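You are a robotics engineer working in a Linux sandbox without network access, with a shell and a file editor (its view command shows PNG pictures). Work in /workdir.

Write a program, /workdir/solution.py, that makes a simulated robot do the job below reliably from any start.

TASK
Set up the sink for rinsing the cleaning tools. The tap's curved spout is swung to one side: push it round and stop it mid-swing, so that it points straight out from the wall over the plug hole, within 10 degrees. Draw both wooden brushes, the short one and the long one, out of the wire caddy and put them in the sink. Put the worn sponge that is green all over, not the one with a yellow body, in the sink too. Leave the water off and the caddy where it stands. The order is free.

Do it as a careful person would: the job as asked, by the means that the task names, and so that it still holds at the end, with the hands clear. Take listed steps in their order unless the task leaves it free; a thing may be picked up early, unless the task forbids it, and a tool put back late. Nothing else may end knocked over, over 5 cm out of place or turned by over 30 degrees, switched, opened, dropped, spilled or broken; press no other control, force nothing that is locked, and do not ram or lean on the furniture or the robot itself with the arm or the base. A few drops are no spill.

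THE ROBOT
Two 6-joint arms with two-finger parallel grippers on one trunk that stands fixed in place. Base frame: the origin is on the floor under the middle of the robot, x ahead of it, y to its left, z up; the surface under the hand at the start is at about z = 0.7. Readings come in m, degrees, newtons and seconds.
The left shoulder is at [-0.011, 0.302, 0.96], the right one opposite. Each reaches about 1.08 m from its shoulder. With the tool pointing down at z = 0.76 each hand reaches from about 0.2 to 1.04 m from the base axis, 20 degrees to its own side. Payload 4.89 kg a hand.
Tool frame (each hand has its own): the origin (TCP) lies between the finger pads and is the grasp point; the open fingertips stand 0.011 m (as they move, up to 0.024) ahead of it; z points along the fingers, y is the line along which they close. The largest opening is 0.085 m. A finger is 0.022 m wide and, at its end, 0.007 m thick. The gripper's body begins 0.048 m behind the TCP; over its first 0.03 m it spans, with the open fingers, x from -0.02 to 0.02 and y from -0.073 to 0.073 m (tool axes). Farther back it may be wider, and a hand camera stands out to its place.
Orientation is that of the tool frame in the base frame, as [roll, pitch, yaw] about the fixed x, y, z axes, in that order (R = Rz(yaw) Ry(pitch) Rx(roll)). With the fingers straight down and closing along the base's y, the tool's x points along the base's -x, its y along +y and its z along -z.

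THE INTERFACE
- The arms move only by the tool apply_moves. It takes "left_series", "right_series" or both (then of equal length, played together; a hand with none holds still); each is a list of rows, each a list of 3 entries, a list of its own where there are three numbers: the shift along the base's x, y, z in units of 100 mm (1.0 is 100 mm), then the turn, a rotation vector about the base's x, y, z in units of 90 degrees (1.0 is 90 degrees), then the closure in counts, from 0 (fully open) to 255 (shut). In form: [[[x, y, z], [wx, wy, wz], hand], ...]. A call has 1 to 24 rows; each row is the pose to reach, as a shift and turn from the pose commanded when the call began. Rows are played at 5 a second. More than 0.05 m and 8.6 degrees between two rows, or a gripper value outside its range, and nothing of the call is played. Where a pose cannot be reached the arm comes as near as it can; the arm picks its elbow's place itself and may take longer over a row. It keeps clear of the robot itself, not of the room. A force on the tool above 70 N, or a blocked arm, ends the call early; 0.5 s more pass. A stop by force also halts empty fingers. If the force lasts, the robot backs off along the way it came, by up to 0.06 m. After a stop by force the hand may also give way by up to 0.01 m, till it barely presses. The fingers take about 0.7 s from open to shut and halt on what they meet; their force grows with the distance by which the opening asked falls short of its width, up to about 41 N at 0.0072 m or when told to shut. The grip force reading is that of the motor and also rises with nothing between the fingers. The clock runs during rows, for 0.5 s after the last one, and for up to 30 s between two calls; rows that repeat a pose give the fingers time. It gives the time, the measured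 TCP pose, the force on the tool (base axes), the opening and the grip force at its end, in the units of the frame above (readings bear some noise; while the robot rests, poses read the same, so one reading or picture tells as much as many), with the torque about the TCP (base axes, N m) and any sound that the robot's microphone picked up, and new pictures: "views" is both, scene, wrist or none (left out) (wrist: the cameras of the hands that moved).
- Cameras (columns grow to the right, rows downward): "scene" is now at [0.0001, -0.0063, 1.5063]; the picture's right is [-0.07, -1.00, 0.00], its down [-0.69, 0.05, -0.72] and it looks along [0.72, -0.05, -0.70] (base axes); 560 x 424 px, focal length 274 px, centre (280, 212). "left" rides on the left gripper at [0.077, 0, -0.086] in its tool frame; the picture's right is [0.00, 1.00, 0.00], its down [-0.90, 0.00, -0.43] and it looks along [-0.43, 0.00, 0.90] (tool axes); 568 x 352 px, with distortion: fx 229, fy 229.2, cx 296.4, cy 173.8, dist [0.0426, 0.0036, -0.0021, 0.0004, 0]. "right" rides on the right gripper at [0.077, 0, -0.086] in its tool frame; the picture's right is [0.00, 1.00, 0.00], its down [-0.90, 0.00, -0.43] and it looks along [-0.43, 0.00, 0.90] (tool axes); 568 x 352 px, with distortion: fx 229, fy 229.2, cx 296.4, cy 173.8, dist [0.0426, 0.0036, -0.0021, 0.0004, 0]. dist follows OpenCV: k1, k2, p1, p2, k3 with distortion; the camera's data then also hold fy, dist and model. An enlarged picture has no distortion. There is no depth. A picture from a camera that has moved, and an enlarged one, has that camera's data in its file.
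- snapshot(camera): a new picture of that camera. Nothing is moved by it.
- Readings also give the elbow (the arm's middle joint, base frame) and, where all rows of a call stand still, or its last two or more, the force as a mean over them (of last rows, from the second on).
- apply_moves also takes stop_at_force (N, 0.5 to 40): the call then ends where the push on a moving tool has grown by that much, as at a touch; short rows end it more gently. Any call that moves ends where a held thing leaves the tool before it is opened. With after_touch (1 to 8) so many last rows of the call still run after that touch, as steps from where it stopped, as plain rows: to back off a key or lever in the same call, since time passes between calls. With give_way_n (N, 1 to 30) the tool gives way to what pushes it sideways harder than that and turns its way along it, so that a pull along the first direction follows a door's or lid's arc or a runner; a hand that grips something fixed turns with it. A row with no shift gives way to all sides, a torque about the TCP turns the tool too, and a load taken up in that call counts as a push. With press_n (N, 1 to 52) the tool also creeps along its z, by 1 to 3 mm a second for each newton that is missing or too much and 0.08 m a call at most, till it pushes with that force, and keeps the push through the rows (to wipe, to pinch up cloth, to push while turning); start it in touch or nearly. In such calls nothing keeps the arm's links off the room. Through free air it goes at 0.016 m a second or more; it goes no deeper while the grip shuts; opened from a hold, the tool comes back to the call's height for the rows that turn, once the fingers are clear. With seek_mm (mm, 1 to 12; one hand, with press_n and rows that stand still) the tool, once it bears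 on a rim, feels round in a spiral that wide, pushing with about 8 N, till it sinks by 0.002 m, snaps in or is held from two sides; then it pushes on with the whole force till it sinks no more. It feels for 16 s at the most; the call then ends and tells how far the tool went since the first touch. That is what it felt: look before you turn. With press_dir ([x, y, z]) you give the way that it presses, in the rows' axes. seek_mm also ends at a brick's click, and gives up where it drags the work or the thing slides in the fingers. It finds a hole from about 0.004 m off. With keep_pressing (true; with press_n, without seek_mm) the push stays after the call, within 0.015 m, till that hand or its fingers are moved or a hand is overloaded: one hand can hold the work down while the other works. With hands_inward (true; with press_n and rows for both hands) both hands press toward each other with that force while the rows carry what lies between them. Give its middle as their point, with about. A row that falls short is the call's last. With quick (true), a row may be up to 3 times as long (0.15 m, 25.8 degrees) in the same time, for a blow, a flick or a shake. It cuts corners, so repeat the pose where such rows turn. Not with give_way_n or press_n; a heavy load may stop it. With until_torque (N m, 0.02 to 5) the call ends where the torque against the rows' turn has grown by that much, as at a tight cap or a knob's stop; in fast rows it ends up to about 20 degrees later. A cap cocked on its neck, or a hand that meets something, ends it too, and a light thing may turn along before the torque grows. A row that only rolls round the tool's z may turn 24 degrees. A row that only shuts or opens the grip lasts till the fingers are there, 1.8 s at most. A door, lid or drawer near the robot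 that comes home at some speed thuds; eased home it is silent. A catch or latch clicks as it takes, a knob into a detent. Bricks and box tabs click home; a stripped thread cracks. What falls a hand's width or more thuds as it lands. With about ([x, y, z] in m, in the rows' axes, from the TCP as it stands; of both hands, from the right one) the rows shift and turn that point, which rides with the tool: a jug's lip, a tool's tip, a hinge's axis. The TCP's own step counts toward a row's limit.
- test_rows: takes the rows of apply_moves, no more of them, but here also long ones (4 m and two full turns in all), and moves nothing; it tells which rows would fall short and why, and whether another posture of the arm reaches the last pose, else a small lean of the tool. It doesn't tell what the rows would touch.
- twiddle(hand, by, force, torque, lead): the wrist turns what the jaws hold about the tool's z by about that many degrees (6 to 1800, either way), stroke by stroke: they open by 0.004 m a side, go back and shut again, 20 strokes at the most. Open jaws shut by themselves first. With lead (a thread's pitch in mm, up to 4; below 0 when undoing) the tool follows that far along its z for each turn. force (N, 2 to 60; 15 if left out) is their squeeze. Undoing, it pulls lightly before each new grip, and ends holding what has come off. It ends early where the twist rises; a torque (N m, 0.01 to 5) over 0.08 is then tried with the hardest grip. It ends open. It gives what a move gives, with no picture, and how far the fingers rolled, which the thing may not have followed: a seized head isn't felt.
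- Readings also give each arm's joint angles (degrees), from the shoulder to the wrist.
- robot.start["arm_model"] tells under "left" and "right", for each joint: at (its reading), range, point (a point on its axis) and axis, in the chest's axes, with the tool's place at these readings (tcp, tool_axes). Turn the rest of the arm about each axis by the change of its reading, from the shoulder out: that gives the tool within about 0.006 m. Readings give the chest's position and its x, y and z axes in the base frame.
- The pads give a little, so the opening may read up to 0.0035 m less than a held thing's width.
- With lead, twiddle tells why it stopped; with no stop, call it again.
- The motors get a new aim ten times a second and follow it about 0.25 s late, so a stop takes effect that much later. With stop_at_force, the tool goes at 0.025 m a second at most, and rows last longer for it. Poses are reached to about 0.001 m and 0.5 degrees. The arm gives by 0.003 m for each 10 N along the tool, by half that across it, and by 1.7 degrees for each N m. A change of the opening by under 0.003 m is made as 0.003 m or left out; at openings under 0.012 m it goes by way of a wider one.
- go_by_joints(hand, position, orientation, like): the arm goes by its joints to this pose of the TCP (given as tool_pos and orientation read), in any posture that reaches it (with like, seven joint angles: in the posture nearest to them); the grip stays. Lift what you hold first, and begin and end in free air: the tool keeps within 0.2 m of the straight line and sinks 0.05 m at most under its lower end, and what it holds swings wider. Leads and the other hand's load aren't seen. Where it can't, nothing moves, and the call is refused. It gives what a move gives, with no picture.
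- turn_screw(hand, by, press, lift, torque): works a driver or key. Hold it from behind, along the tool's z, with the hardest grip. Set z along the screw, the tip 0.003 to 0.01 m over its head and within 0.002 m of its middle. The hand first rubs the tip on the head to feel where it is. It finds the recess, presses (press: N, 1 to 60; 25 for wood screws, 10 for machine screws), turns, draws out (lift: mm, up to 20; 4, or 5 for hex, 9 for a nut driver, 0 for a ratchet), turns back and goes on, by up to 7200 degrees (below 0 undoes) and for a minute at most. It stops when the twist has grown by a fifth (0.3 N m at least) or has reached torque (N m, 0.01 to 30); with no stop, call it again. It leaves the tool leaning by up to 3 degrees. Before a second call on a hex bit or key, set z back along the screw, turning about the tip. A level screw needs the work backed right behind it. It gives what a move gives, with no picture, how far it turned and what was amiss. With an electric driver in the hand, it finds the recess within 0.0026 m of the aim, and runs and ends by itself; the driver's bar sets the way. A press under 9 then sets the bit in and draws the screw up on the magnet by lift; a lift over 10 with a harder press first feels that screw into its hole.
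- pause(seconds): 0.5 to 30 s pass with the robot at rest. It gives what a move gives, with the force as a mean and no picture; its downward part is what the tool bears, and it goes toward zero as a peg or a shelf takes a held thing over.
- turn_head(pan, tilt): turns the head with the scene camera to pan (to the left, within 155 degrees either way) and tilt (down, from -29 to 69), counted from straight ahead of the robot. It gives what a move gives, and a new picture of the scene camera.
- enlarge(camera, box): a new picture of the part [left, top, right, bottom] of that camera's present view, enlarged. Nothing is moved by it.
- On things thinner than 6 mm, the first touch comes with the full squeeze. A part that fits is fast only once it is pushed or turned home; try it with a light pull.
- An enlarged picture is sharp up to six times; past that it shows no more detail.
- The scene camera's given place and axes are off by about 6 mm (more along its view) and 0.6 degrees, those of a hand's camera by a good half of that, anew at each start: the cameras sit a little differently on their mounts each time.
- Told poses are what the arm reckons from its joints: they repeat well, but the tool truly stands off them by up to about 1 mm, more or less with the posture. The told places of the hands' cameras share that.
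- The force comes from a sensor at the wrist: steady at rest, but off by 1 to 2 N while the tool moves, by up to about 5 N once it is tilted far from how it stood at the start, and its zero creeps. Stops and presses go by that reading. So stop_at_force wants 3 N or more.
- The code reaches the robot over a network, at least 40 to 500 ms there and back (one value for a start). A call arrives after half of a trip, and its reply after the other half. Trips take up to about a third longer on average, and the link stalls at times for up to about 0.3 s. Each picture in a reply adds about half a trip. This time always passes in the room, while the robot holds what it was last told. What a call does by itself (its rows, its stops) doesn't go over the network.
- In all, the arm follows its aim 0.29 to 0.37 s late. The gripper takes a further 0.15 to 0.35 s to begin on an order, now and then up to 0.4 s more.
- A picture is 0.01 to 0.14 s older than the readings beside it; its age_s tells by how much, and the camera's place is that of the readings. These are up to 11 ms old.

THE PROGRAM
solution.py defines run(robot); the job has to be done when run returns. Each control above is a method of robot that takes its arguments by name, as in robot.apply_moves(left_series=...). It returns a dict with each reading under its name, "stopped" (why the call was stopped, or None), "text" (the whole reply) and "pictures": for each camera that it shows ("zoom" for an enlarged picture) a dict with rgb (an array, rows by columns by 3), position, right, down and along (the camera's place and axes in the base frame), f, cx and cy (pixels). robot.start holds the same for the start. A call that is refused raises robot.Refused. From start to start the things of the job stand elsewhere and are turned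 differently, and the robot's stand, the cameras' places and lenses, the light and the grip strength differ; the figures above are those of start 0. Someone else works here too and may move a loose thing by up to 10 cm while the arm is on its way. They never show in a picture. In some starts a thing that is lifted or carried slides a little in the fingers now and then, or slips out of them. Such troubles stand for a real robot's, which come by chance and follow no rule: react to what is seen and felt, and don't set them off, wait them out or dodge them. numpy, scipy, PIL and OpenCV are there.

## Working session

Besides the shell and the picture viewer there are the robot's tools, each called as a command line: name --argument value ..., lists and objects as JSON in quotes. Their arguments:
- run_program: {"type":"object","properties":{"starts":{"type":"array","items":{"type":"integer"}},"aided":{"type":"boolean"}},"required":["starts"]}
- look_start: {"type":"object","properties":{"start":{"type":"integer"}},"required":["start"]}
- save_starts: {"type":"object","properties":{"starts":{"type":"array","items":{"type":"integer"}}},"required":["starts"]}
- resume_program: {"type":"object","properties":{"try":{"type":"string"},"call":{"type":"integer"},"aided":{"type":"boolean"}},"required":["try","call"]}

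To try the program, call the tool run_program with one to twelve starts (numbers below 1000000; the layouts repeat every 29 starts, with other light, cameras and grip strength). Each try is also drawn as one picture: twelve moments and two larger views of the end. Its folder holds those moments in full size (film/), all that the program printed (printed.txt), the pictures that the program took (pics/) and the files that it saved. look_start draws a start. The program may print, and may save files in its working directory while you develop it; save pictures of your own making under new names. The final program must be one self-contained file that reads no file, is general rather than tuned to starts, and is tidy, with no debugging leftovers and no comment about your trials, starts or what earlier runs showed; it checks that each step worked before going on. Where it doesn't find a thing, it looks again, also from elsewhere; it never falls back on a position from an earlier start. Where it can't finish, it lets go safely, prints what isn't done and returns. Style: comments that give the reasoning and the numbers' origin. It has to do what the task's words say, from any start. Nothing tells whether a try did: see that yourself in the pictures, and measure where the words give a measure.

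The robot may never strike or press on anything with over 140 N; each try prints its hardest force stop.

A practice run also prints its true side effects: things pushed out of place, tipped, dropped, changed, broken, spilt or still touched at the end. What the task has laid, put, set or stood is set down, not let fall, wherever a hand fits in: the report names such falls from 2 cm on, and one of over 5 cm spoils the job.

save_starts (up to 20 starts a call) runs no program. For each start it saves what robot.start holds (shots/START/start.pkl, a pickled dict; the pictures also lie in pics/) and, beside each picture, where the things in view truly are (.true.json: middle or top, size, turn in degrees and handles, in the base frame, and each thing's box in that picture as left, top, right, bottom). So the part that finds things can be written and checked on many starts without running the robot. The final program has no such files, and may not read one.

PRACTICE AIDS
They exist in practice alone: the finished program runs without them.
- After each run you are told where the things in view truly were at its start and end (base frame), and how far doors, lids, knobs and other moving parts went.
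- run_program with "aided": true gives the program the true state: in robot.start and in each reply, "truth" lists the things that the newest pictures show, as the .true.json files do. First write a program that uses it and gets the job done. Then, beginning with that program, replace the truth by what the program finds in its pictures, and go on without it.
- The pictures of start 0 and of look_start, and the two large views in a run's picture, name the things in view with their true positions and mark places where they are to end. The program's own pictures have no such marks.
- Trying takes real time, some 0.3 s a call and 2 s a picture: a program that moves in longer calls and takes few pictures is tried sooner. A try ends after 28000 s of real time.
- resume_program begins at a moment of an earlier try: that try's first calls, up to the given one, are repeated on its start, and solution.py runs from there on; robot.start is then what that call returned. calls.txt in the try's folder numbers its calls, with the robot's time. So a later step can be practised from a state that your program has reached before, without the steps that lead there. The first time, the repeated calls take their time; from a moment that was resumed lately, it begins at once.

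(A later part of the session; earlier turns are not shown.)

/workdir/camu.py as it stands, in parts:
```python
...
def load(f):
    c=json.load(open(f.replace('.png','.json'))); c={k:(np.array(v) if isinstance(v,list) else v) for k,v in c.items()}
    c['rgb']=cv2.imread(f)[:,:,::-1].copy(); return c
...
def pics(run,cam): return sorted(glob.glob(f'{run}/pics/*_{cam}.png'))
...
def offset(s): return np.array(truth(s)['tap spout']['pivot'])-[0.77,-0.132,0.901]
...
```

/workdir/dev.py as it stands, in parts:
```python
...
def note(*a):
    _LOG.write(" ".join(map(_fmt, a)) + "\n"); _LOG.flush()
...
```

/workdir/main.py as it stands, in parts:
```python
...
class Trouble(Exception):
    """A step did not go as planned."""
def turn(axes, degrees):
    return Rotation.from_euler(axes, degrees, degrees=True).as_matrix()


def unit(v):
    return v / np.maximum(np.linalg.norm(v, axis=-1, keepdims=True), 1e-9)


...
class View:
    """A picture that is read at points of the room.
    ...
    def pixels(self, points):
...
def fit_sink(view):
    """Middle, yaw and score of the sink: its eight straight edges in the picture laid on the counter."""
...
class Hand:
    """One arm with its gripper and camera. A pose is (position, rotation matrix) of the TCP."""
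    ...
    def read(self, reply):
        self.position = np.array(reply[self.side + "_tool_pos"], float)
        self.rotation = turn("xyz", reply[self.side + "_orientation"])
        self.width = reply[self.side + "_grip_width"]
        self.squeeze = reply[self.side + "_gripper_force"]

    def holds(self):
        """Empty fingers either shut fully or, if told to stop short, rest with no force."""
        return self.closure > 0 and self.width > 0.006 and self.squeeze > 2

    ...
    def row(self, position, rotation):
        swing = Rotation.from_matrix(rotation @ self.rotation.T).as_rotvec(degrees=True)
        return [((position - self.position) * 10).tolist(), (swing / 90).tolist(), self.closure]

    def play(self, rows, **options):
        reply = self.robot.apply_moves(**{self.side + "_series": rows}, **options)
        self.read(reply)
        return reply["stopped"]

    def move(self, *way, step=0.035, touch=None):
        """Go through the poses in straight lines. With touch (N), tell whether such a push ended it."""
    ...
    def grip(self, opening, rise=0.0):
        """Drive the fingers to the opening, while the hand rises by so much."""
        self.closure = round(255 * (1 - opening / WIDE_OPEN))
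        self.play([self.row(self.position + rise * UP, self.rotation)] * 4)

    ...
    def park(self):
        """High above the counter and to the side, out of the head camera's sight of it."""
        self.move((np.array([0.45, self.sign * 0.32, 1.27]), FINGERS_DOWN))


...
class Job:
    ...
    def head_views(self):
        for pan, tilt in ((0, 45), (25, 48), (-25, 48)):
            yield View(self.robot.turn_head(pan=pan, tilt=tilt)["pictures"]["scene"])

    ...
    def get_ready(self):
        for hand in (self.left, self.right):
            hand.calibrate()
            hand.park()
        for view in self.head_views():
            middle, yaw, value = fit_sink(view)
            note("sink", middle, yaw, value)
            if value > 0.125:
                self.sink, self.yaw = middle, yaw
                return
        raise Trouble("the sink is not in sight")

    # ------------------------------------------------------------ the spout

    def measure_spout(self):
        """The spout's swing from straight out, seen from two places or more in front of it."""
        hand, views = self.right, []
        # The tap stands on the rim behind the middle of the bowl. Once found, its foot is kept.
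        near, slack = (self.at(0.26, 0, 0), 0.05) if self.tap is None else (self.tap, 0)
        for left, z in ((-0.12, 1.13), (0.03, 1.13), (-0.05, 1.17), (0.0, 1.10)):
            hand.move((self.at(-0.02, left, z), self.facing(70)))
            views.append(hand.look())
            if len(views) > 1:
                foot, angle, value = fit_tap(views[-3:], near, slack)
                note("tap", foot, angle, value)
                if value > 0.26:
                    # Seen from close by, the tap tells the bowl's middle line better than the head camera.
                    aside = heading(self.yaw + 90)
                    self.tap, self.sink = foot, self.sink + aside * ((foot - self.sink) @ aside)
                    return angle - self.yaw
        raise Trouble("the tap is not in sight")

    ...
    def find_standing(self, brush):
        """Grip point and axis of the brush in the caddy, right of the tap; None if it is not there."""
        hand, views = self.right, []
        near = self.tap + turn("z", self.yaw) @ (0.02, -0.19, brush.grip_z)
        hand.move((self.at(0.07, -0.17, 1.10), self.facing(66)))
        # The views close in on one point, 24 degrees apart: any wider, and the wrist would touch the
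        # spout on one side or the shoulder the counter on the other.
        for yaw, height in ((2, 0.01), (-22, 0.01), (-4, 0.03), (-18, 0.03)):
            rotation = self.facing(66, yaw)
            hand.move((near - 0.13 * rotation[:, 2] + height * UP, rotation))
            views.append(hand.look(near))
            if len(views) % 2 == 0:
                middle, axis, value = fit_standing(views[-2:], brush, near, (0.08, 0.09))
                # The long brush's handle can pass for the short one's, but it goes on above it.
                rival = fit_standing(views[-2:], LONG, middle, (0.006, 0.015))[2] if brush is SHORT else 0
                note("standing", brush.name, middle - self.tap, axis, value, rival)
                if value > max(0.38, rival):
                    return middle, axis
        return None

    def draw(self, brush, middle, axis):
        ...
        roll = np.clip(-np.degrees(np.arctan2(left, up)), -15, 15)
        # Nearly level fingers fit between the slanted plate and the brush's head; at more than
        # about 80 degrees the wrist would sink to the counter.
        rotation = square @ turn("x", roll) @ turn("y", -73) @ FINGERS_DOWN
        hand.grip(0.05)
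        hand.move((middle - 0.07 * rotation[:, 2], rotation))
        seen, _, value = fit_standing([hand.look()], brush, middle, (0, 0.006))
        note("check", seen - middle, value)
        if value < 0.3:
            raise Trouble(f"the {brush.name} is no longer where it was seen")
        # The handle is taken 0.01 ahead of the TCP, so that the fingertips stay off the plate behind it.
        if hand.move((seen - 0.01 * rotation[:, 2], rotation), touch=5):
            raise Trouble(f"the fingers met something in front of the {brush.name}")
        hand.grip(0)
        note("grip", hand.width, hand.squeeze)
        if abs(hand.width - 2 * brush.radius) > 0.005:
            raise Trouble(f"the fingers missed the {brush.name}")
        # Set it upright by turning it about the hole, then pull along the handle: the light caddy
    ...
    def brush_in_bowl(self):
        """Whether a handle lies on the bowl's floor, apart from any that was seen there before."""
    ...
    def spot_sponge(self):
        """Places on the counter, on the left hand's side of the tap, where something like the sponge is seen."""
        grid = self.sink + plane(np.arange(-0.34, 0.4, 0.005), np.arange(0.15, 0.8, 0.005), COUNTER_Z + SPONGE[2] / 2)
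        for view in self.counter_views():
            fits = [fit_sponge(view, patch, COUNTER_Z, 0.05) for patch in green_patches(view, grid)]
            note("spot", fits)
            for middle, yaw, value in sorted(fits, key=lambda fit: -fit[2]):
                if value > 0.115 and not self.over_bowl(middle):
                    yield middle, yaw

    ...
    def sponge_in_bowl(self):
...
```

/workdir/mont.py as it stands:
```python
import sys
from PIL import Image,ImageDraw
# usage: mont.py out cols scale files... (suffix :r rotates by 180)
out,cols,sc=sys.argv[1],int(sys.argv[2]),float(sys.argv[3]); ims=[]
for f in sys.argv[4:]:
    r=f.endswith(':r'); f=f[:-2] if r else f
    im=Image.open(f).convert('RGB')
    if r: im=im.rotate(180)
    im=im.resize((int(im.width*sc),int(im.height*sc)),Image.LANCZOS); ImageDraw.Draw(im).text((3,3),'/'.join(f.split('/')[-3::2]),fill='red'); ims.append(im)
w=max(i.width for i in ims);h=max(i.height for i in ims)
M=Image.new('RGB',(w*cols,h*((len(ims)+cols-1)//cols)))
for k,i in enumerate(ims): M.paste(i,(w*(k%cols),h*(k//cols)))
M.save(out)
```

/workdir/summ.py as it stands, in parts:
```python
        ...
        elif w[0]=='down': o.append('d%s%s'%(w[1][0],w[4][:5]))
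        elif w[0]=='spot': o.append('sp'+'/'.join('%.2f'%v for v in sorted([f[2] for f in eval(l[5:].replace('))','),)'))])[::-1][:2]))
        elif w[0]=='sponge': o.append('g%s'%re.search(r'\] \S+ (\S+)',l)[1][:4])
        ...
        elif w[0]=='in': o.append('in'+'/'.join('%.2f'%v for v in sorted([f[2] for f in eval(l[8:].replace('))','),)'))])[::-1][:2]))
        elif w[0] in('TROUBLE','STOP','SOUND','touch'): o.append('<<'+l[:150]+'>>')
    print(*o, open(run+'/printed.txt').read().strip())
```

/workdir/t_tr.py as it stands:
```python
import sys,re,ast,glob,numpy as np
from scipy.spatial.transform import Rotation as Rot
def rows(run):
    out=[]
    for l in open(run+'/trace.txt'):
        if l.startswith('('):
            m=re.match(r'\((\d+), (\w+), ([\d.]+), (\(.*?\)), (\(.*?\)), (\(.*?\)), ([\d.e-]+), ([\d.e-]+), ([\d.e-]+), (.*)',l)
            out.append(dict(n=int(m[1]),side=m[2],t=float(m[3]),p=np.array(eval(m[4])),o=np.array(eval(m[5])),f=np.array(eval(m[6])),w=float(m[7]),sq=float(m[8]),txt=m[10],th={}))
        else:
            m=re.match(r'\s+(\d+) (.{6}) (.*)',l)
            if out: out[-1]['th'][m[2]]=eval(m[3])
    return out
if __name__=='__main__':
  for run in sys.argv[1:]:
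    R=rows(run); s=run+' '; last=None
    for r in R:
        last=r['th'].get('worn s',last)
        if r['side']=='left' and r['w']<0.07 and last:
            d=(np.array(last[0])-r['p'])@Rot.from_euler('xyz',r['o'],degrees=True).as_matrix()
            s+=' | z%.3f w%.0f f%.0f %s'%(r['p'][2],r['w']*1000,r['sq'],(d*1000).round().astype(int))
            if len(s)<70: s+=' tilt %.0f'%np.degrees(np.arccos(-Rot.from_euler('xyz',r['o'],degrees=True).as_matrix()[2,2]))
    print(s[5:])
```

```bash
cd /workdir && python3 - <<'E'
s=open('summ.py').read()
s=s.replace("eval(l[5:].replace('))','),)'))","eval(l[5:].replace('))','),)') )").replace("elif w[0] in('TROUBLE'","elif w[0] in('EXTRA','false'): o.append(l[:60])\n        elif w[0] in('TROUBLE'")
open('summ.py','w').write(s)
E
python3 summ.py 'runs/013_*'
cat > slide.py <<'E'
# how held things move relative to the tool between calls
import sys,glob,numpy as np
from t_tr import rows,Rot
for run in sorted(sum((glob.glob(a) for a in sys.argv[1:]),[])):
    R=rows(run); st={}; out={}
    first=None
    for r in R:
        st.update(r['th'])
        if 'worn s' in st and first is None: first=np.array(st['worn s'][0])
        if r['side']=='left' and r['w']>0.08 and 'worn s' not in out and first is not None and np.linalg.norm(np.array(st['worn s'][0])-first)>0.004: out['MOVED']=[(np.array(st['worn s'][0])-first)*1000]
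        if r['sq']>3:
            M=Rot.from_euler('xyz',r['o'],degrees=True).as_matrix()
            k=min(st,key=lambda k:np.linalg.norm(np.array(st[k][0])-r['p']))
            out.setdefault(k,[]).append(np.r_[(np.array(st[k][0])-r['p'])@M*1000,r['w']*1000])
    print(run.split('start')[1].ljust(7),' | '.join('%s %s'%(k[:4],(np.ptp(np.array(v),axis=0) if k!='MOVED' else v[0]).round().astype(int)) for k,v in out.items()))
E
python3 slide.py 'runs/01[123]_*'
```

```text
101     L0.44 L0.54 S0.22 T50/0.43 T-0/0.34 st0.62/0.27 c0.70 dT0.730 ly0.25 st0.65/0 c0.65 dT0.726 ly0.25 sp0.20 g0.21 g0.21 g0.19 dT0.724 r0.18/0.12 in0.18 T-0/0.34 EXTRA st0.13/0 st0.21/0 sp0.11 sp0.11 sp0.12 sp0.11/0.10 sp0.11 false sponge () 
102     L0.45 L0.50 S0.18 T50/0.41 T-0/0.31 st0.61/0.28 c0.70 dT0.732 ly0.24 st0.63/0 c0.64 dT0.726 ly0.25 sp0.19 g0.20 g0.21 g0.20 g0.19 dT0.730 r0.17/0.11 in0.17 T-0/0.33 EXTRA st0.12/0 st0.22/0 sp sp0.10 sp0.08/0.06 sp0.10/0.09 sp0.11 false sponge () 
103     L0.47 L0.53 S0.13 T50/0.41 T0/0.34 st0.56/0.23 c0.61 dT0.726 ly0.25 st0.61/0 c0.61 dT0.726 ly0.25 sp0.17 g0.20 g0.21 g0.20 g0.16 dT0.726 r0.18/0.12 in0.18 T-0/0.33 EXTRA st0.12/0 st0.19/0 sp0.10/0.07 sp0.11/0.07 sp0.10/0.06 sp0.12/0.11 sp0.12 false sponge () 
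104     L0.44 L0.53 S0.21 T50/0.41 T-0/0.35 st0.57/0.28 c0.64 dT0.726 ly0.25 st0.62/0 c0.63 dT0.726 ly0.25 sp0.17/0.10 g0.21 g0.22 g0.20 dT0.726 r0.20/0.13 in0.17 T-0/0.34 EXTRA st0.14/0 st0.19/0 sp0.11/0.09 sp0.11/0.09 sp0.11 sp0.11 sp0.11 false sponge () 
105     L0.46 L0.57 S0.15 T51/0.42 T-1/0.34 st0.58/0.28 c0.65 dT0.725 ly0.25 st0.62/0 c0.62 dT0.726 ly0.25 sp0.19/0.09 g0.21 g0.20 g0.17 dT0.731 r0.17/0.12 in0.17 T0/0.34 EXTRA st0.13/0 st0.19/0 sp0.12/0.07 sp0.12/0.09 sp0.12/0.07 sp0.11/0.08 sp0.11 false sponge () 
106     L0.48 L0.52 S0.20 T50/0.41 T0/0.34 st0.57/0.25 c0.67 dT0.731 ly0.25 st0.60/0 c0.60 dT0.726 ly0.25 sp0.18/0.08 g0.21 g0.22 g0.20 dT0.730 r0.18/0.11 in0.17 T0/0.34 EXTRA st0.13/0 st0.20/0 sp0.09/0.09 sp0.09/0.09 sp sp0.11/0.08 sp0.11 false sponge () 
107     L0.45 L0.54 S0.18 T49/0.43 T0/0.34 st0.63/0.27 c0.66 dT0.726 ly0.24 st0.64/0 c0.65 dT0.727 ly0.25 sp0.18 g0.21 g0.21 g0.19 dT0.731 r0.18/0.13 in0.18 T0/0.34 EXTRA st0.13/0 st0.21/0 sp0.10/0.06 sp0.11 sp0.11/0.07 sp0.12 sp0.12 false sponge () 
108     L0.50 L0.45 S0.18 T48/0.36 T0/0.27 st0.55/0.20 c0.57 dT0.726 ly0.24 st0.51/0 c0.49 dT0.726 ly0.25 sp0.20 g0.20 g0.21 g0.18 dT0.724 r0.17/0.12 in0.16 T0/0.28 EXTRA st0.13/0 st0.18/0 sp sp sp sp0.11 sp0.12 false sponge () 
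109     L0.45 L0.55 S0.20 T50/0.42 T0/0.35 st0.61/0.28 c0.71 dT0.726 ly0.24 st0.63/0 c0.66 dT0.727 ly0.25 sp0.17 g0.19 g0.19 g0.17 dT0.725 r0.18/0.13 in0.17 T0/0.37 EXTRA st0.13/0 st0.20/0 sp0.10 sp0.11 sp0.11/0.08 sp0.11/0.10 sp0.12/0.11 false sponge () 
110     L0.44 L0.53 S0.19 T51/0.43 T1/0.33 st0.59/0.30 c0.69 dT0.725 ly0.25 st0.65/0 c0.64 dT0.726 ly0.25 sp0.16/0.08 g0.19 g0.20 g0.15 dT0.724 r0.20/0.13 in0.17 T1/0.33 EXTRA st0.13/0 st0.19/0 sp0.11/0.07 sp0.12/0.12 sp0.12/0.09 sp0.10/0.09 sp0.10 false sponge () 
111     L0.44 L0.57 S0.20 T50/0.42 T0/0.34 st0.59/0.26 c0.71 dT0.726 ly0.24 st0.64/0 c0.66 dT0.725 ly0.25 sp0.21/0.08 g0.20 g0.21 g0.17 dT0.723 r0.19/0.13 in0.17 T0/0.34 EXTRA st0.13/0 st0.21/0 sp0.11/0.08 sp0.11/0.09 sp0.11/0.06 sp0.10/0.10 sp0.11/0.10 false sponge () 
112     L0.46 L0.54 S0.22 T50/0.42 T0/0.34 st0.60/0.26 c0.69 dT0.726 ly0.25 st0.61/0 c0.64 dT0.726 ly0.25 sp0.14 g0.20 g0.20 g0.17 dT0.732 r0.18/0.10 in0.18 T0/0.34 EXTRA st0.17/0 st0.22/0 sp0.12/0.09 sp0.11 sp0.12 sp0.10/0.10 sp0.11 false sponge () 
11      coco [1 0 1 0] | wood [1 1 1 0] | worn [0 0 3 1]
13      coco [1 1 1 0] | wood [1 1 1 1] | worn [1 1 5 0]
15      coco [1 1 1 0] | wood [1 0 2 0] | worn [1 0 3 1]
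16      coco [7 0 0 0] | wood [3 1 4 0] | worn [1 1 3 0]
1012    coco [8 1 1 0] | wood [2 1 1 0] | worn [1 1 2 1]
2014    coco [1 1 1 1] | wood [1 1 1 0] | worn [1 1 4 1]
21      coco [1 1 1 0] | wood [1 1 2 0] | worn [1 1 2 0]
22      coco [1 1 1 0] | wood [1 1 1 0] | worn [1 1 2 0]
24      coco [1 1 1 0] | wood [1 1 1 0] | worn [1 1 2 0]
25      coco [1 1 1 0] | wood [2 1 1 0] | worn [1 1 5 0]
26      coco [0 0 1 0] | wood [1 0 1 0] | worn [0 0 3 1]
27      coco [1 1 1 0] | wood [1 1 2 0] | worn [1 1 2 0]
28      coco [1 1 1 0] | wood [4 1 4 0] | worn [1 1 1 0]
30020   coco [1 2 1 0] | wood [1 1 1 0] | worn [0 0 3 0]
40531   coco [7 1 2 0] | wood [1 1 2 0] | worn [1 1 4 3]
777777  coco [2 1 1 0] | wood [1 1 1 0] | worn [1 1 2 1]
101     coco [1 0 1 0] | wood [1 1 1 0] | worn [0 1 3 2]
102     coco [7 1 2 0] | wood [1 1 1 0] | worn [1 1 4 0]
103     coco [1 1 1 0] | wood [1 1 1 0] | worn [1 0 3 1]
104     coco [1 1 1 0] | wood [1 1 1 0] | worn [1 1 4 0]
105     coco [2 1 1 0] | wood [2 1 1 0] | worn [1 0 4 0]
106     coco [7 1 6 0] | wood [1 1 1 0] | worn [1 1 3 0]
107     coco [1 1 1 0] | wood [1 1 1 0] | worn [1 1 4 0]
108     coco [1 1 2 0] | wood [1 1 1 0] | worn [1 1 2 0]
109     coco [0 1 1 0] | wood [1 0 1 0] | worn [0 1 3 0]
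110     coco [1 1 1 0] | wood [2 1 1 0] | worn [1 1 3 0]
111     coco [1 1 1 0] | wood [1 1 2 0] | worn [0 1 1 1]
112     coco [1 1 1 0] | wood [1 1 1 0] | worn [1 1 4 0]
```

```bash
cd /workdir && for s in 011_start16 012_start1012 013_start102 013_start106 012_start28; do echo $s; grep -h "standing" runs/$s/log.txt; grep -h "cocon\|wooden" runs/$s/trace.txt | sed -n 3,14p | tr -s ' ' | tr '\n' ';'; echo; done; python3 - <<'E'
import glob,numpy as np
from camu import offset
best=[]
for run in sorted(glob.glob('runs/013_*')):
    L=open(run+'/log.txt').read().split('EXTRA')[1]; s=int(run.split('start')[1])%29; c=np.array([0.513,-0.135,0])+offset(s)
    for l in L.split('\n'):
        if l.startswith('spot'):
            for m,y,v in eval(l[5:].replace('))','),)')):
                d=np.array(m)-c
                if not(abs(d[0])<.22 and abs(d[1])<.365): best.append((v,d[:2].round(2).tolist(),run[-3:]))
print(sorted(best)[-8:])
E
python3 mont.py v/a.png 2 1.0 runs/013_start103/pics/011_scene.png runs/013_start108/pics/02[69]_right.png runs/013_start112/pics/086_scene.png
```

```text
011_start16
standing short brush [-0.0019, -0.1887, 1.004] [-0.0497, 0.0932, 0.9944] 0.6288 0.2672
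standing long brush [0.0483, -0.186, 1.035] [-0.1237, 0.0742, 0.9895] 0.5975 0
 36 coconu ([0.762, -0.315, 1.004], 6, 128.0); 37 wooden ([0.811, -0.311, 1.03], 6, 145.0); 37 coconu ([0.739, -0.317, 1.095], 17, 123.0); 38 coconu ([0.659, -0.316, 1.104], 17, 123.0); 39 coconu ([0.457, -0.342, 0.829], 77, 98.0); 40 coconu ([0.457, -0.342, 0.732], 79, 97.0); 41 coconu ([0.472, -0.35, 0.732], 116, 54.0); 57 wooden ([0.811, -0.31, 1.03], 6, 145.0); 58 wooden ([0.793, -0.313, 1.148], 7, 142.0); 59 wooden ([0.713, -0.312, 1.159], 7, 142.0); 60 wooden ([0.459, -0.24, 0.832], 87, 94.0); 61 wooden ([0.458, -0.24, 0.73], 87, 94.0);
012_start1012
standing short brush [-0.0017, -0.19, 1.004] [0.0, 0.0748, 0.9972] 0.5923 0.2848
standing long brush [0.0508, -0.1866, 1.035] [-0.1477, 0.0923, 0.9847] 0.6561 0
 36 coconu ([0.763, -0.265, 1.004], 5, 130.0); 37 wooden ([0.812, -0.26, 1.03], 6, 145.0); 37 coconu ([0.745, -0.266, 1.095], 15, 125.0); 38 coconu ([0.664, -0.266, 1.106], 15, 125.0); 39 coconu ([0.471, -0.294, 0.828], 77, 99.0); 40 coconu ([0.473, -0.293, 0.725], 84, 94.0); 41 coconu ([0.487, -0.302, 0.732], 116, 54.0); 57 wooden ([0.813, -0.26, 1.03], 7, 146.0); 58 wooden ([0.795, -0.263, 1.148], 6, 143.0); 59 wooden ([0.715, -0.263, 1.158], 6, 143.0); 60 wooden ([0.471, -0.192, 0.831], 88, 92.0); 61 wooden ([0.471, -0.193, 0.728], 88, 93.0);
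013_start102
standing short brush [-0.0034, -0.1883, 1.004] [-0.0497, 0.0932, 0.9944] 0.6118 0.2823
standing long brush [0.0483, -0.186, 1.035] [-0.1474, 0.1106, 0.9829] 0.6398 0
standing long brush [-0.0567, -0.1227, 1.035] [0.3958, 0.2639, 0.8796] 0.1224 0
standing long brush [-0.0709, -0.1545, 1.035] [-0.3278, -0.1229, 0.9367] 0.2252 0
 36 coconu ([0.762, -0.265, 1.004], 6, 128.0); 37 wooden ([0.811, -0.261, 1.03], 6, 145.0); 37 coconu ([0.741, -0.267, 1.095], 16, 121.0); 38 coconu ([0.66, -0.266, 1.105], 16, 121.0); 39 coconu ([0.457, -0.293, 0.828], 78, 97.0); 40 coconu ([0.457, -0.293, 0.731], 82, 95.0); 41 coconu ([0.471, -0.303, 0.732], 116, 57.0); 57 wooden ([0.811, -0.261, 1.03], 6, 144.0); 58 wooden ([0.794, -0.266, 1.15], 6, 143.0); 59 wooden ([0.714, -0.265, 1.16], 6, 143.0); 60 wooden ([0.46, -0.191, 0.83], 86, 94.0); 61 wooden ([0.46, -0.192, 0.727], 87, 94.0);
013_start106
standing short brush [-0.004, -0.1878, 1.004] [-0.1479, 0.074, 0.9862] 0.5734 0.2505
standing long brush [0.0478, -0.1851, 1.035] [-0.1477, 0.0923, 0.9847] 0.6011 0
standing long brush [-0.0272, -0.1638, 1.035] [0.1833, -0.55, 0.8148] 0.137 0
standing long brush [-0.0595, -0.1532, 1.035] [-0.4056, -0.1521, 0.9013] 0.2073 0
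 37 wooden ([0.811, -0.261, 1.03], 6, 145.0); 37 coconu ([0.732, -0.267, 1.092], 20, 122.0); 38 coconu ([0.652, -0.267, 1.103], 22, 122.0); 39 coconu ([0.468, -0.296, 0.823], 93, 88.0); 40 coconu ([0.468, -0.296, 0.724], 92, 88.0); 41 coconu ([0.479, -0.305, 0.732], 116, 55.0); 57 wooden ([0.811, -0.261, 1.03], 6, 144.0); 58 wooden ([0.794, -0.264, 1.15], 6, 143.0); 59 wooden ([0.714, -0.264, 1.16], 6, 143.0); 60 wooden ([0.47, -0.195, 0.831], 87, 95.0); 61 wooden ([0.471, -0.195, 0.728], 90, 90.0); 62 wooden ([0.468, -0.207, 0.721], 90, 179.0);
012_start28
standing short brush [-0.0038, -0.1879, 1.004] [-0.0498, 0.0747, 0.996] 0.5877 0.298
standing long brush [0.0457, -0.1842, 1.035] [-0.2186, 0.0911, 0.9716] 0.6326 0
 36 coconu ([0.763, -0.364, 1.004], 5, 129.0); 37 wooden ([0.809, -0.359, 1.03], 6, 146.0); 37 coconu ([0.74, -0.366, 1.101], 11, 128.0); 38 coconu ([0.66, -0.366, 1.111], 11, 128.0); 39 coconu ([0.468, -0.397, 0.828], 85, 94.0); 40 coconu ([0.468, -0.397, 0.724], 85, 94.0); 41 coconu ([0.481, -0.405, 0.732], 116, 54.0); 57 wooden ([0.809, -0.359, 1.03], 6, 145.0); 58 wooden ([0.785, -0.363, 1.148], 7, 145.0); 59 wooden ([0.701, -0.363, 1.156], 8, 142.0); 60 wooden ([0.462, -0.295, 0.835], 88, 93.0); 61 wooden ([0.462, -0.296, 0.731], 88, 93.0);
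[(0.05324, [0.25, 0.35], '105')]
```

View /workdir/v/a.png

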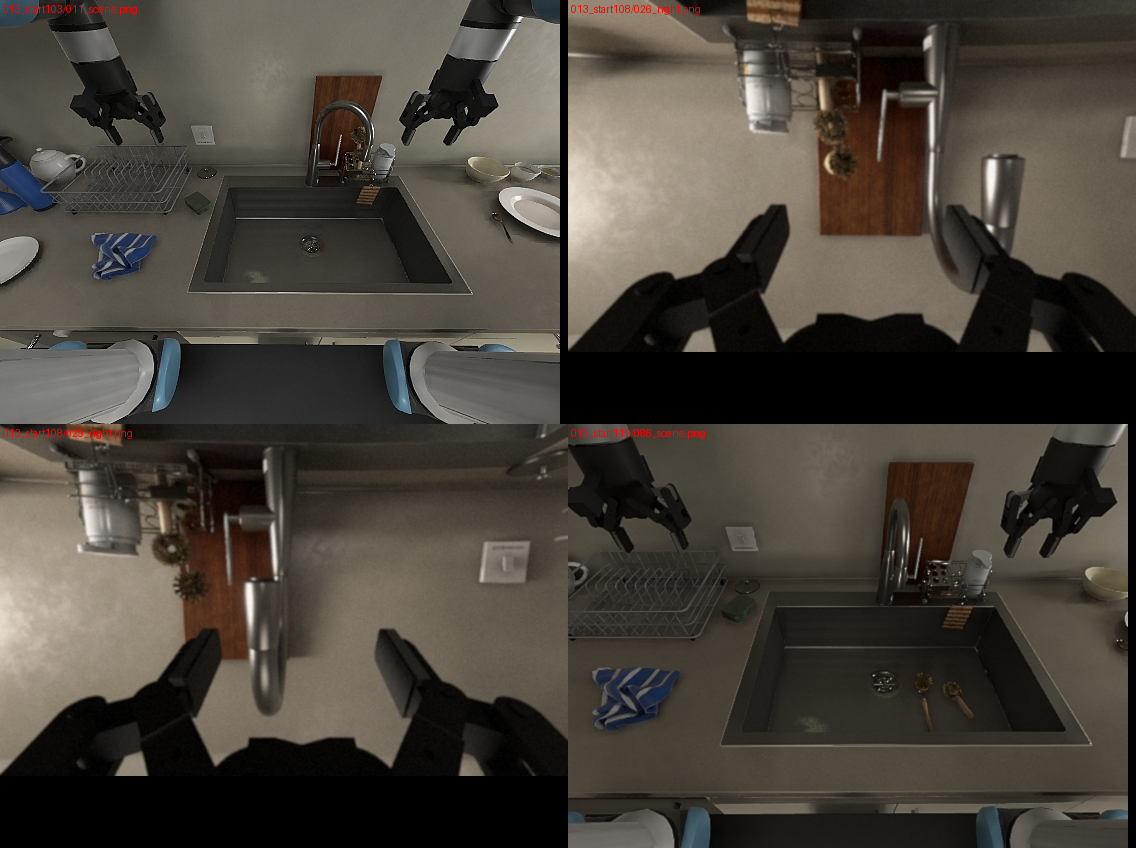

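```bash
cd /workdir && sed -n 34,40p runs/013_start102/calls.txt | cut -c1-220; grep -n "^(3[5-8]," runs/013_start102/trace.txt | cut -c1-160; cat exp.py | head -30
```

```text
34 54.1 s snapshot
35 57.3 s apply_moves
36 59.6 s apply_moves
37 62.9 s apply_moves
38 64.6 s apply_moves
39 69.1 s apply_moves
40 74.0 s apply_moves
26:(35, right, 57.3, (0.7602, -0.2716, 1.006), (-161.8, 72.4, -163), (1.8, -1.1, 2.2), 0.0505, 0.2, 2.8, ())
27:(36, right, 59.6, (0.76, -0.2718, 1.006), (-161.9, 72.2, -163.1), (1.9, -1.1, 2.5), 0.0163, 27.6, 2.8, ())
29:(37, right, 62.9, (0.7374, -0.2741, 1.103), (178.4, 80.9, 177.8), (1.7, -1.2, 1.8), 0.0163, 28.1, 1.9, ())
32:(38, right, 64.6, (0.6569, -0.2733, 1.113), (178.4, 80.9, 177.8), (2, -0.9, 1.8), 0.0163, 27.5, 2.4, ())

def run(robot):
    hand = Hand(robot, "left"); hand.closure = 0
    def where(tag):
        r = robot.snapshot(camera="left")
        c = [t["centre"] for t in r["truth"] if "worn" in t["name"]]
        print(tag, hand.position.round(3), round(hand.width, 3), c)
    home, R = hand.position.copy(), hand.rotation.copy()
    where("start")
    def test(tag):
        where(tag); hand.move((hand.position + 0.04 * UP, hand.rotation)); where("  up"); hand.move((home, R))
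    hand.shift(-0.03 * R[:, 1]); hand.shift(0.03 * R[:, 1]); test("sideways")
    hand.move((home + 0.025 * R[:, 0], R)); hand.move((home - 0.025 * R[:, 0], R)); test("lengthways")
    hand.move((home - 0.025 * UP, R), touch=8); test("down")
    hand.grip(0.055); hand.grip(0.085); test("regrip")
    hand.move((home, turn("z", 25) @ R), (home, turn("z", -25) @ R), (home, R)); test("twist")
```

```bash
cd /workdir && cat > exp.py <<'E'

def run(robot):
    hand = Hand(robot, "right"); hand.closure = 255
    p0, R0 = hand.position.copy(), hand.rotation.copy()
    p1, R1 = np.array([0.7374, -0.2741, 1.103]), turn("xyz", (178.4, 80.9, 177.8))
    axis = unit(np.array([-0.188, 0.0, 1]))
    first = p1 - 0.085 * axis
    def rep(tag):
        r = robot.pause(seconds=0.5); s = robot.snapshot(camera="right")
        T = {t["name"]: t for t in s["truth"]}
        b = T["coconut fibre pot brush"]
        print(tag, hand.position.round(3), "F", r["right_ft_force"], "rel", ((np.array(b["centre"]) - hand.position) @ hand.rotation * 1000).round(), b["tilt"], [T[k]["centre"] for k in T if "caddy" in k or "pump" == k[-4:]])
    rep("start")
    hand.move((first, R1), step=0.008); rep("swing")
    for k in range(1, 9):
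        hand.move((first + 0.0106 * k * axis, R1), step=0.008); rep(k)
E
cat main.py exp.py > solution.py; echo 'def note(*a): pass' >> solution.py
```

```text
(no output)
```

resume_program --try "013_start102" --call 36 --aided true

```text
start 102: the program ran to its end; ended at 81 s after 29 calls; force stops 0; side effects: pot brush is still touched; picture: runs/014_start102/film.png
truly, at the start (base frame, m): tap spout middle [0.708, -0.157, 1.193], turned to 50.0 degrees (shut 0.0, open 55.0); wooden dish brush middle [0.81, -0.26, 1.03], turned 146.0 degrees; sink bowl top [0.513, -0.085, 0.7], turned -90.0 degrees; coconut fibre pot brush middle [0.762, -0.265, 1.004], turned 130.0 degrees; worn stained sponge middle [0.467, 0.403, 0.916]
truly, at the end (base frame, m): tap spout middle [0.673, -0.082, 1.193], turned to -0.2 degrees (shut 0.0, open 55.0); wooden dish brush middle [0.815, -0.261, 1.03], turned 144.0 degrees; sink bowl top [0.513, -0.085, 0.7], turned -90.0 degrees; coconut fibre pot brush middle [0.74, -0.267, 1.094], turned 122.0 degrees; worn stained sponge middle [0.467, 0.403, 0.916]; soap pump middle [0.793, -0.373, 1.051], slid to -0.0 (shut 0.0, open 0.011); tap lever middle [0.782, -0.17, 1.033], turned to 0.0 degrees (shut 0.0, open 18.0); pump collar middle [0.8, -0.374, 0.985], turned -93.0 degrees; wooden chopping board middle [0.881, -0.19, 1.093], turned -90.0 degrees; tap heat hub middle [0.77, -0.145, 0.997], turned to -0.0 degrees (shut 0.0, open 70.0); soap dispenser middle [0.8, -0.374, 0.98], turned -93.0 degrees; wire sink caddy middle [0.809, -0.317, 0.958], turned -92.0 degrees; wire hanging clip middle [0.748, -0.332, 0.935], turned -90.0 degrees; clip jaw middle [0.724, -0.333, 0.926], turned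 to -0.0 degrees (shut -20.0, open 24.0); striped knitted scrubber middle [0.728, -0.33, 0.861], its own corners [[0.725, -0.287, 0.815], [0.726, -0.363, 0.807], [0.736, -0.373, 0.907], [0.728, -0.299, 0.916]], 17% lying open; dish cloth middle [0.383, 0.572, 0.912], its own corners [[0.352, 0.611, 0.901], [0.326, 0.52, 0.901], [0.456, 0.5, 0.901], [0.478, 0.705, 0.904]], 32% lying open
truly, parts that move: tap spout turns from 0 (shut) to 55 (open) degrees: 50 at the start, -0.2 to 50 on the way, -0.2 at the end; soap pump slides from 0 (shut) to 11 (open) mm: -0 at the start, -0 to -0 on the way, -0 at the end; tap lever turns from 0 (shut) to 18 (open) degrees: 0 at the start, 0 to 0 on the way, 0 at the end; clip jaw turns from -20 (shut) to 24 (open) degrees: -0 at the start, -0 to -0 on the way, -0 at the end; tap heat hub turns from 0 (shut) to 70 (open) degrees: -0 at the start, -0 to -0 on the way, -0 at the end
start [ 0.76  -0.272  1.007] F [2.4, -1.0, 2.7] rel [1. 6. 3.] 6 [[0.805, -0.317, 0.958], [0.791, -0.374, 1.051]]
swing [ 0.753 -0.274  1.019] F [1.5, -1.2, 1.7] rel [8. 6. 5.] 18 [[0.805, -0.317, 0.958], [0.791, -0.374, 1.051]]
1 [ 0.75  -0.274  1.03 ] F [1.0, -1.1, 1.8] rel [8. 7. 5.] 18 [[0.791, -0.374, 1.051], [0.805, -0.317, 0.958]]
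2 [ 0.75  -0.274  1.04 ] F [0.8, -1.7, 1.4] rel [8. 7. 5.] 18 [[0.792, -0.374, 1.051], [0.807, -0.317, 0.958]]
3 [ 0.747 -0.274  1.05 ] F [1.0, -1.2, 0.7] rel [7. 7. 4.] 18 [[0.792, -0.373, 1.051], [0.808, -0.317, 0.958]]
4 [ 0.746 -0.274  1.062] F [1.5, -0.5, 1.5] rel [8. 7. 5.] 18 [[0.793, -0.373, 1.051], [0.809, -0.317, 0.958]]
5 [ 0.743 -0.274  1.071] F [1.9, -1.0, 1.7] rel [8. 7. 5.] 18 [[0.793, -0.373, 1.051], [0.809, -0.317, 0.958]]
6 [ 0.742 -0.274  1.082] F [2.1, -1.1, 1.6] rel [7. 7. 5.] 18 [[0.793, -0.373, 1.051], [0.809, -0.317, 0.958]]
7 [ 0.74  -0.274  1.093] F [2.5, -1.2, 1.9] rel [8. 7. 4.] 18 [[0.793, -0.373, 1.051], [0.809, -0.317, 0.958]]
8 [ 0.737 -0.274  1.102] F [1.9, -1.3, 1.4] rel [8. 7. 4.] 18 [[0.793, -0.373, 1.051], [0.809, -0.317, 0.958]]
```

```bash
cd /workdir && cat > t_sink.py <<'E'
import builtins; builtins.note=lambda *a:None
import glob,numpy as np
from camu import *
import main as M
out=[];fal=[]
for run in sorted(glob.glob('runs/01[123]_*')):
    s=int(run.split('start')[1])%29; c=np.array([0.513,-0.135,0])+offset(s)
    f=sorted(pics(run,'scene'))[1]; p=load(f); v=M.View(p); m,y,val=M.fit_sink(v); out.append((round(val,3),((m-c)[:2]*1000).round().astype(int).tolist(),y))
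    # the same picture with the sink painted over
    poly=v.pixels(c+np.array([[-.27,-.43,.9],[-.27,.43,.9],[.33,.43,.9],[.33,-.43,.9]])).astype(np.int32)
    import cv2
    cv2.fillConvexPoly(v.log,poly,(np.nan,)*3); fal.append(round(M.fit_sink(v)[2],3))
print(sorted(out)[:5],max(np.abs(o[1]).max() for o in out),sorted(fal)[-5:])
E
python3 t_sink.py
```

```text
[(np.float32(0.133), [14, -10], np.float64(-0.5)), (np.float32(0.157), [-9, 7], np.float64(0.0)), (np.float32(0.16), [12, 0], np.float64(-0.5)), (np.float32(0.166), [12, -6], np.float64(0.5)), (np.float32(0.18), [11, 3], np.float64(0.0))] 15 [np.float32(0.099), np.float32(0.1), np.float32(0.1), np.float32(0.101), np.float32(0.109)]
```

```bash
cd /workdir && python3 - <<'E'
s=open('main.py').read()
old=s[s.index("        for view in self.head_views():\n            middle, yaw, value = fit_sink(view)"):s.index("    # ------------------------------------------------------------ the spout")]
new='''        # The sink scores 0.13 to 0.22 with the light, the counter's other edges half of that.
        fits = []
        for view in self.head_views():
            fits.append(fit_sink(view))
            self.sink, self.yaw, value = max(fits, key=lambda fit: fit[2])
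            note("sink", self.sink, self.yaw, value)
            if value > 0.15:
                break
        if value < 0.11:
            raise Trouble("the sink is not in sight")

'''
s=s.replace(old,new)
s=s.replace("                if value > 0.26:\n","                if value > 0.23:\n")
s=s.replace("if value > max(0.38, rival):","if value > max(0.3, rival):")
s=s.replace("        if value < 0.3:\n            raise Trouble(f\"the {brush.name} is no","        if value < 0.25:\n            raise Trouble(f\"the {brush.name} is no")
s=s.replace("if value > 0.115 and not","if value > 0.1 and not")
open('main.py','w').write(s)
E
cat > fault.py <<'E'

# ---- induced faults (development only)
_move, _spot, _ready, _grip = Hand.move, Job.spot_sponge, Job.get_ready, Hand.grip
FAULTS = []
def _dist(way, hand):
    return np.cumsum([np.linalg.norm(b - a) for a, b in zip([hand.position] + [w[0] for w in way], [w[0] for w in way])])
def _fmove(self, *way, **kw):
    if FAULTS and self.holds() and FAULTS[0][0] == self.side:
        _, test = FAULTS[0]
        here, facing = self.position, self.rotation; done = []
        for p, R in way:
            for t in np.linspace(0, 1, 60):
                q = here + (p - here) * t
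                if test(q, self.width):
                    sw = Rotation.from_matrix(R @ facing.T).as_rotvec()
                    _move(self, *done, (q, Rotation.from_rotvec(sw * t).as_matrix() @ facing), **kw)
                    c = self.closure; self.grip(min(0.085, self.width + 0.025)); self.closure = c; self.play([self.row(self.position, self.rotation)] * 4)
                    FAULTS.pop(0); note("TROUBLE induced", self.position, self.width, self.squeeze)
                    raise Trouble("the held thing left the tool")
            done.append((p, R)); here, facing = p, R
    return _move(self, *way, **kw)
Hand.move = _fmove
BIAS = []
def _fspot(self):
    for m, y in _spot(self):
        if BIAS: m = m + BIAS.pop(0); note("TROUBLE biased", m)
        yield m, y
Job.spot_sponge = _fspot
def _fready(self):
    _ready(self)
    sx = [t["centre"][0] for t in self.robot.start["truth"] if "worn" in t["name"]][0]
    rel = lambda q: q - self.sink
    S, L = (lambda w: w > 0.015), (lambda w: w < 0.015)
    plans = {
        0.587: [("right", lambda q, w: S(w) and q[2] > 1.035), ("right", lambda q, w: S(w) and rel(q)[0] < 0.08), ("right", lambda q, w: L(w) and q[2] > 1.08),
                ("right", lambda q, w: L(w) and q[2] < 0.9), ("left", lambda q, w: q[2] > 0.96), ("left", lambda q, w: rel(q)[1] < 0.27)],
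        0.329: [("right", lambda q, w: S(w) and q[2] > 1.095), ("right", lambda q, w: L(w) and q[2] > 1.145), ("left", lambda q, w: rel(q)[1] < 0.385)],
        0.467: [("right", lambda q, w: S(w) and rel(q)[0] < 0.2), ("right", lambda q, w: L(w) and rel(q)[0] < 0.24), ("left", lambda q, w: q[2] > 0.995)],
        0.62: [("right", lambda q, w: S(w) and q[2] > 1.075), ("right", lambda q, w: L(w) and q[2] > 1.12), ("left", lambda q, w: rel(q)[1] < 0.41)]}
    FAULTS.extend(plans[sx])
    BIAS.append(np.array({0.587: (-0.09, -0.03, 0), 0.329: (0.1, 0, 0), 0.467: (0.0, -0.09, 0), 0.62: (-0.07, 0.07, 0)}[sx]))
    note("EXTRA empty", self.sponge_in_bowl()); self.left.park()
    note("EXTRA empty", self.brush_in_bowl()); self.right.park()
Job.get_ready = _fready
E
cat main.py dev.py fault.py > solution.py
```

```text
(no output)
```

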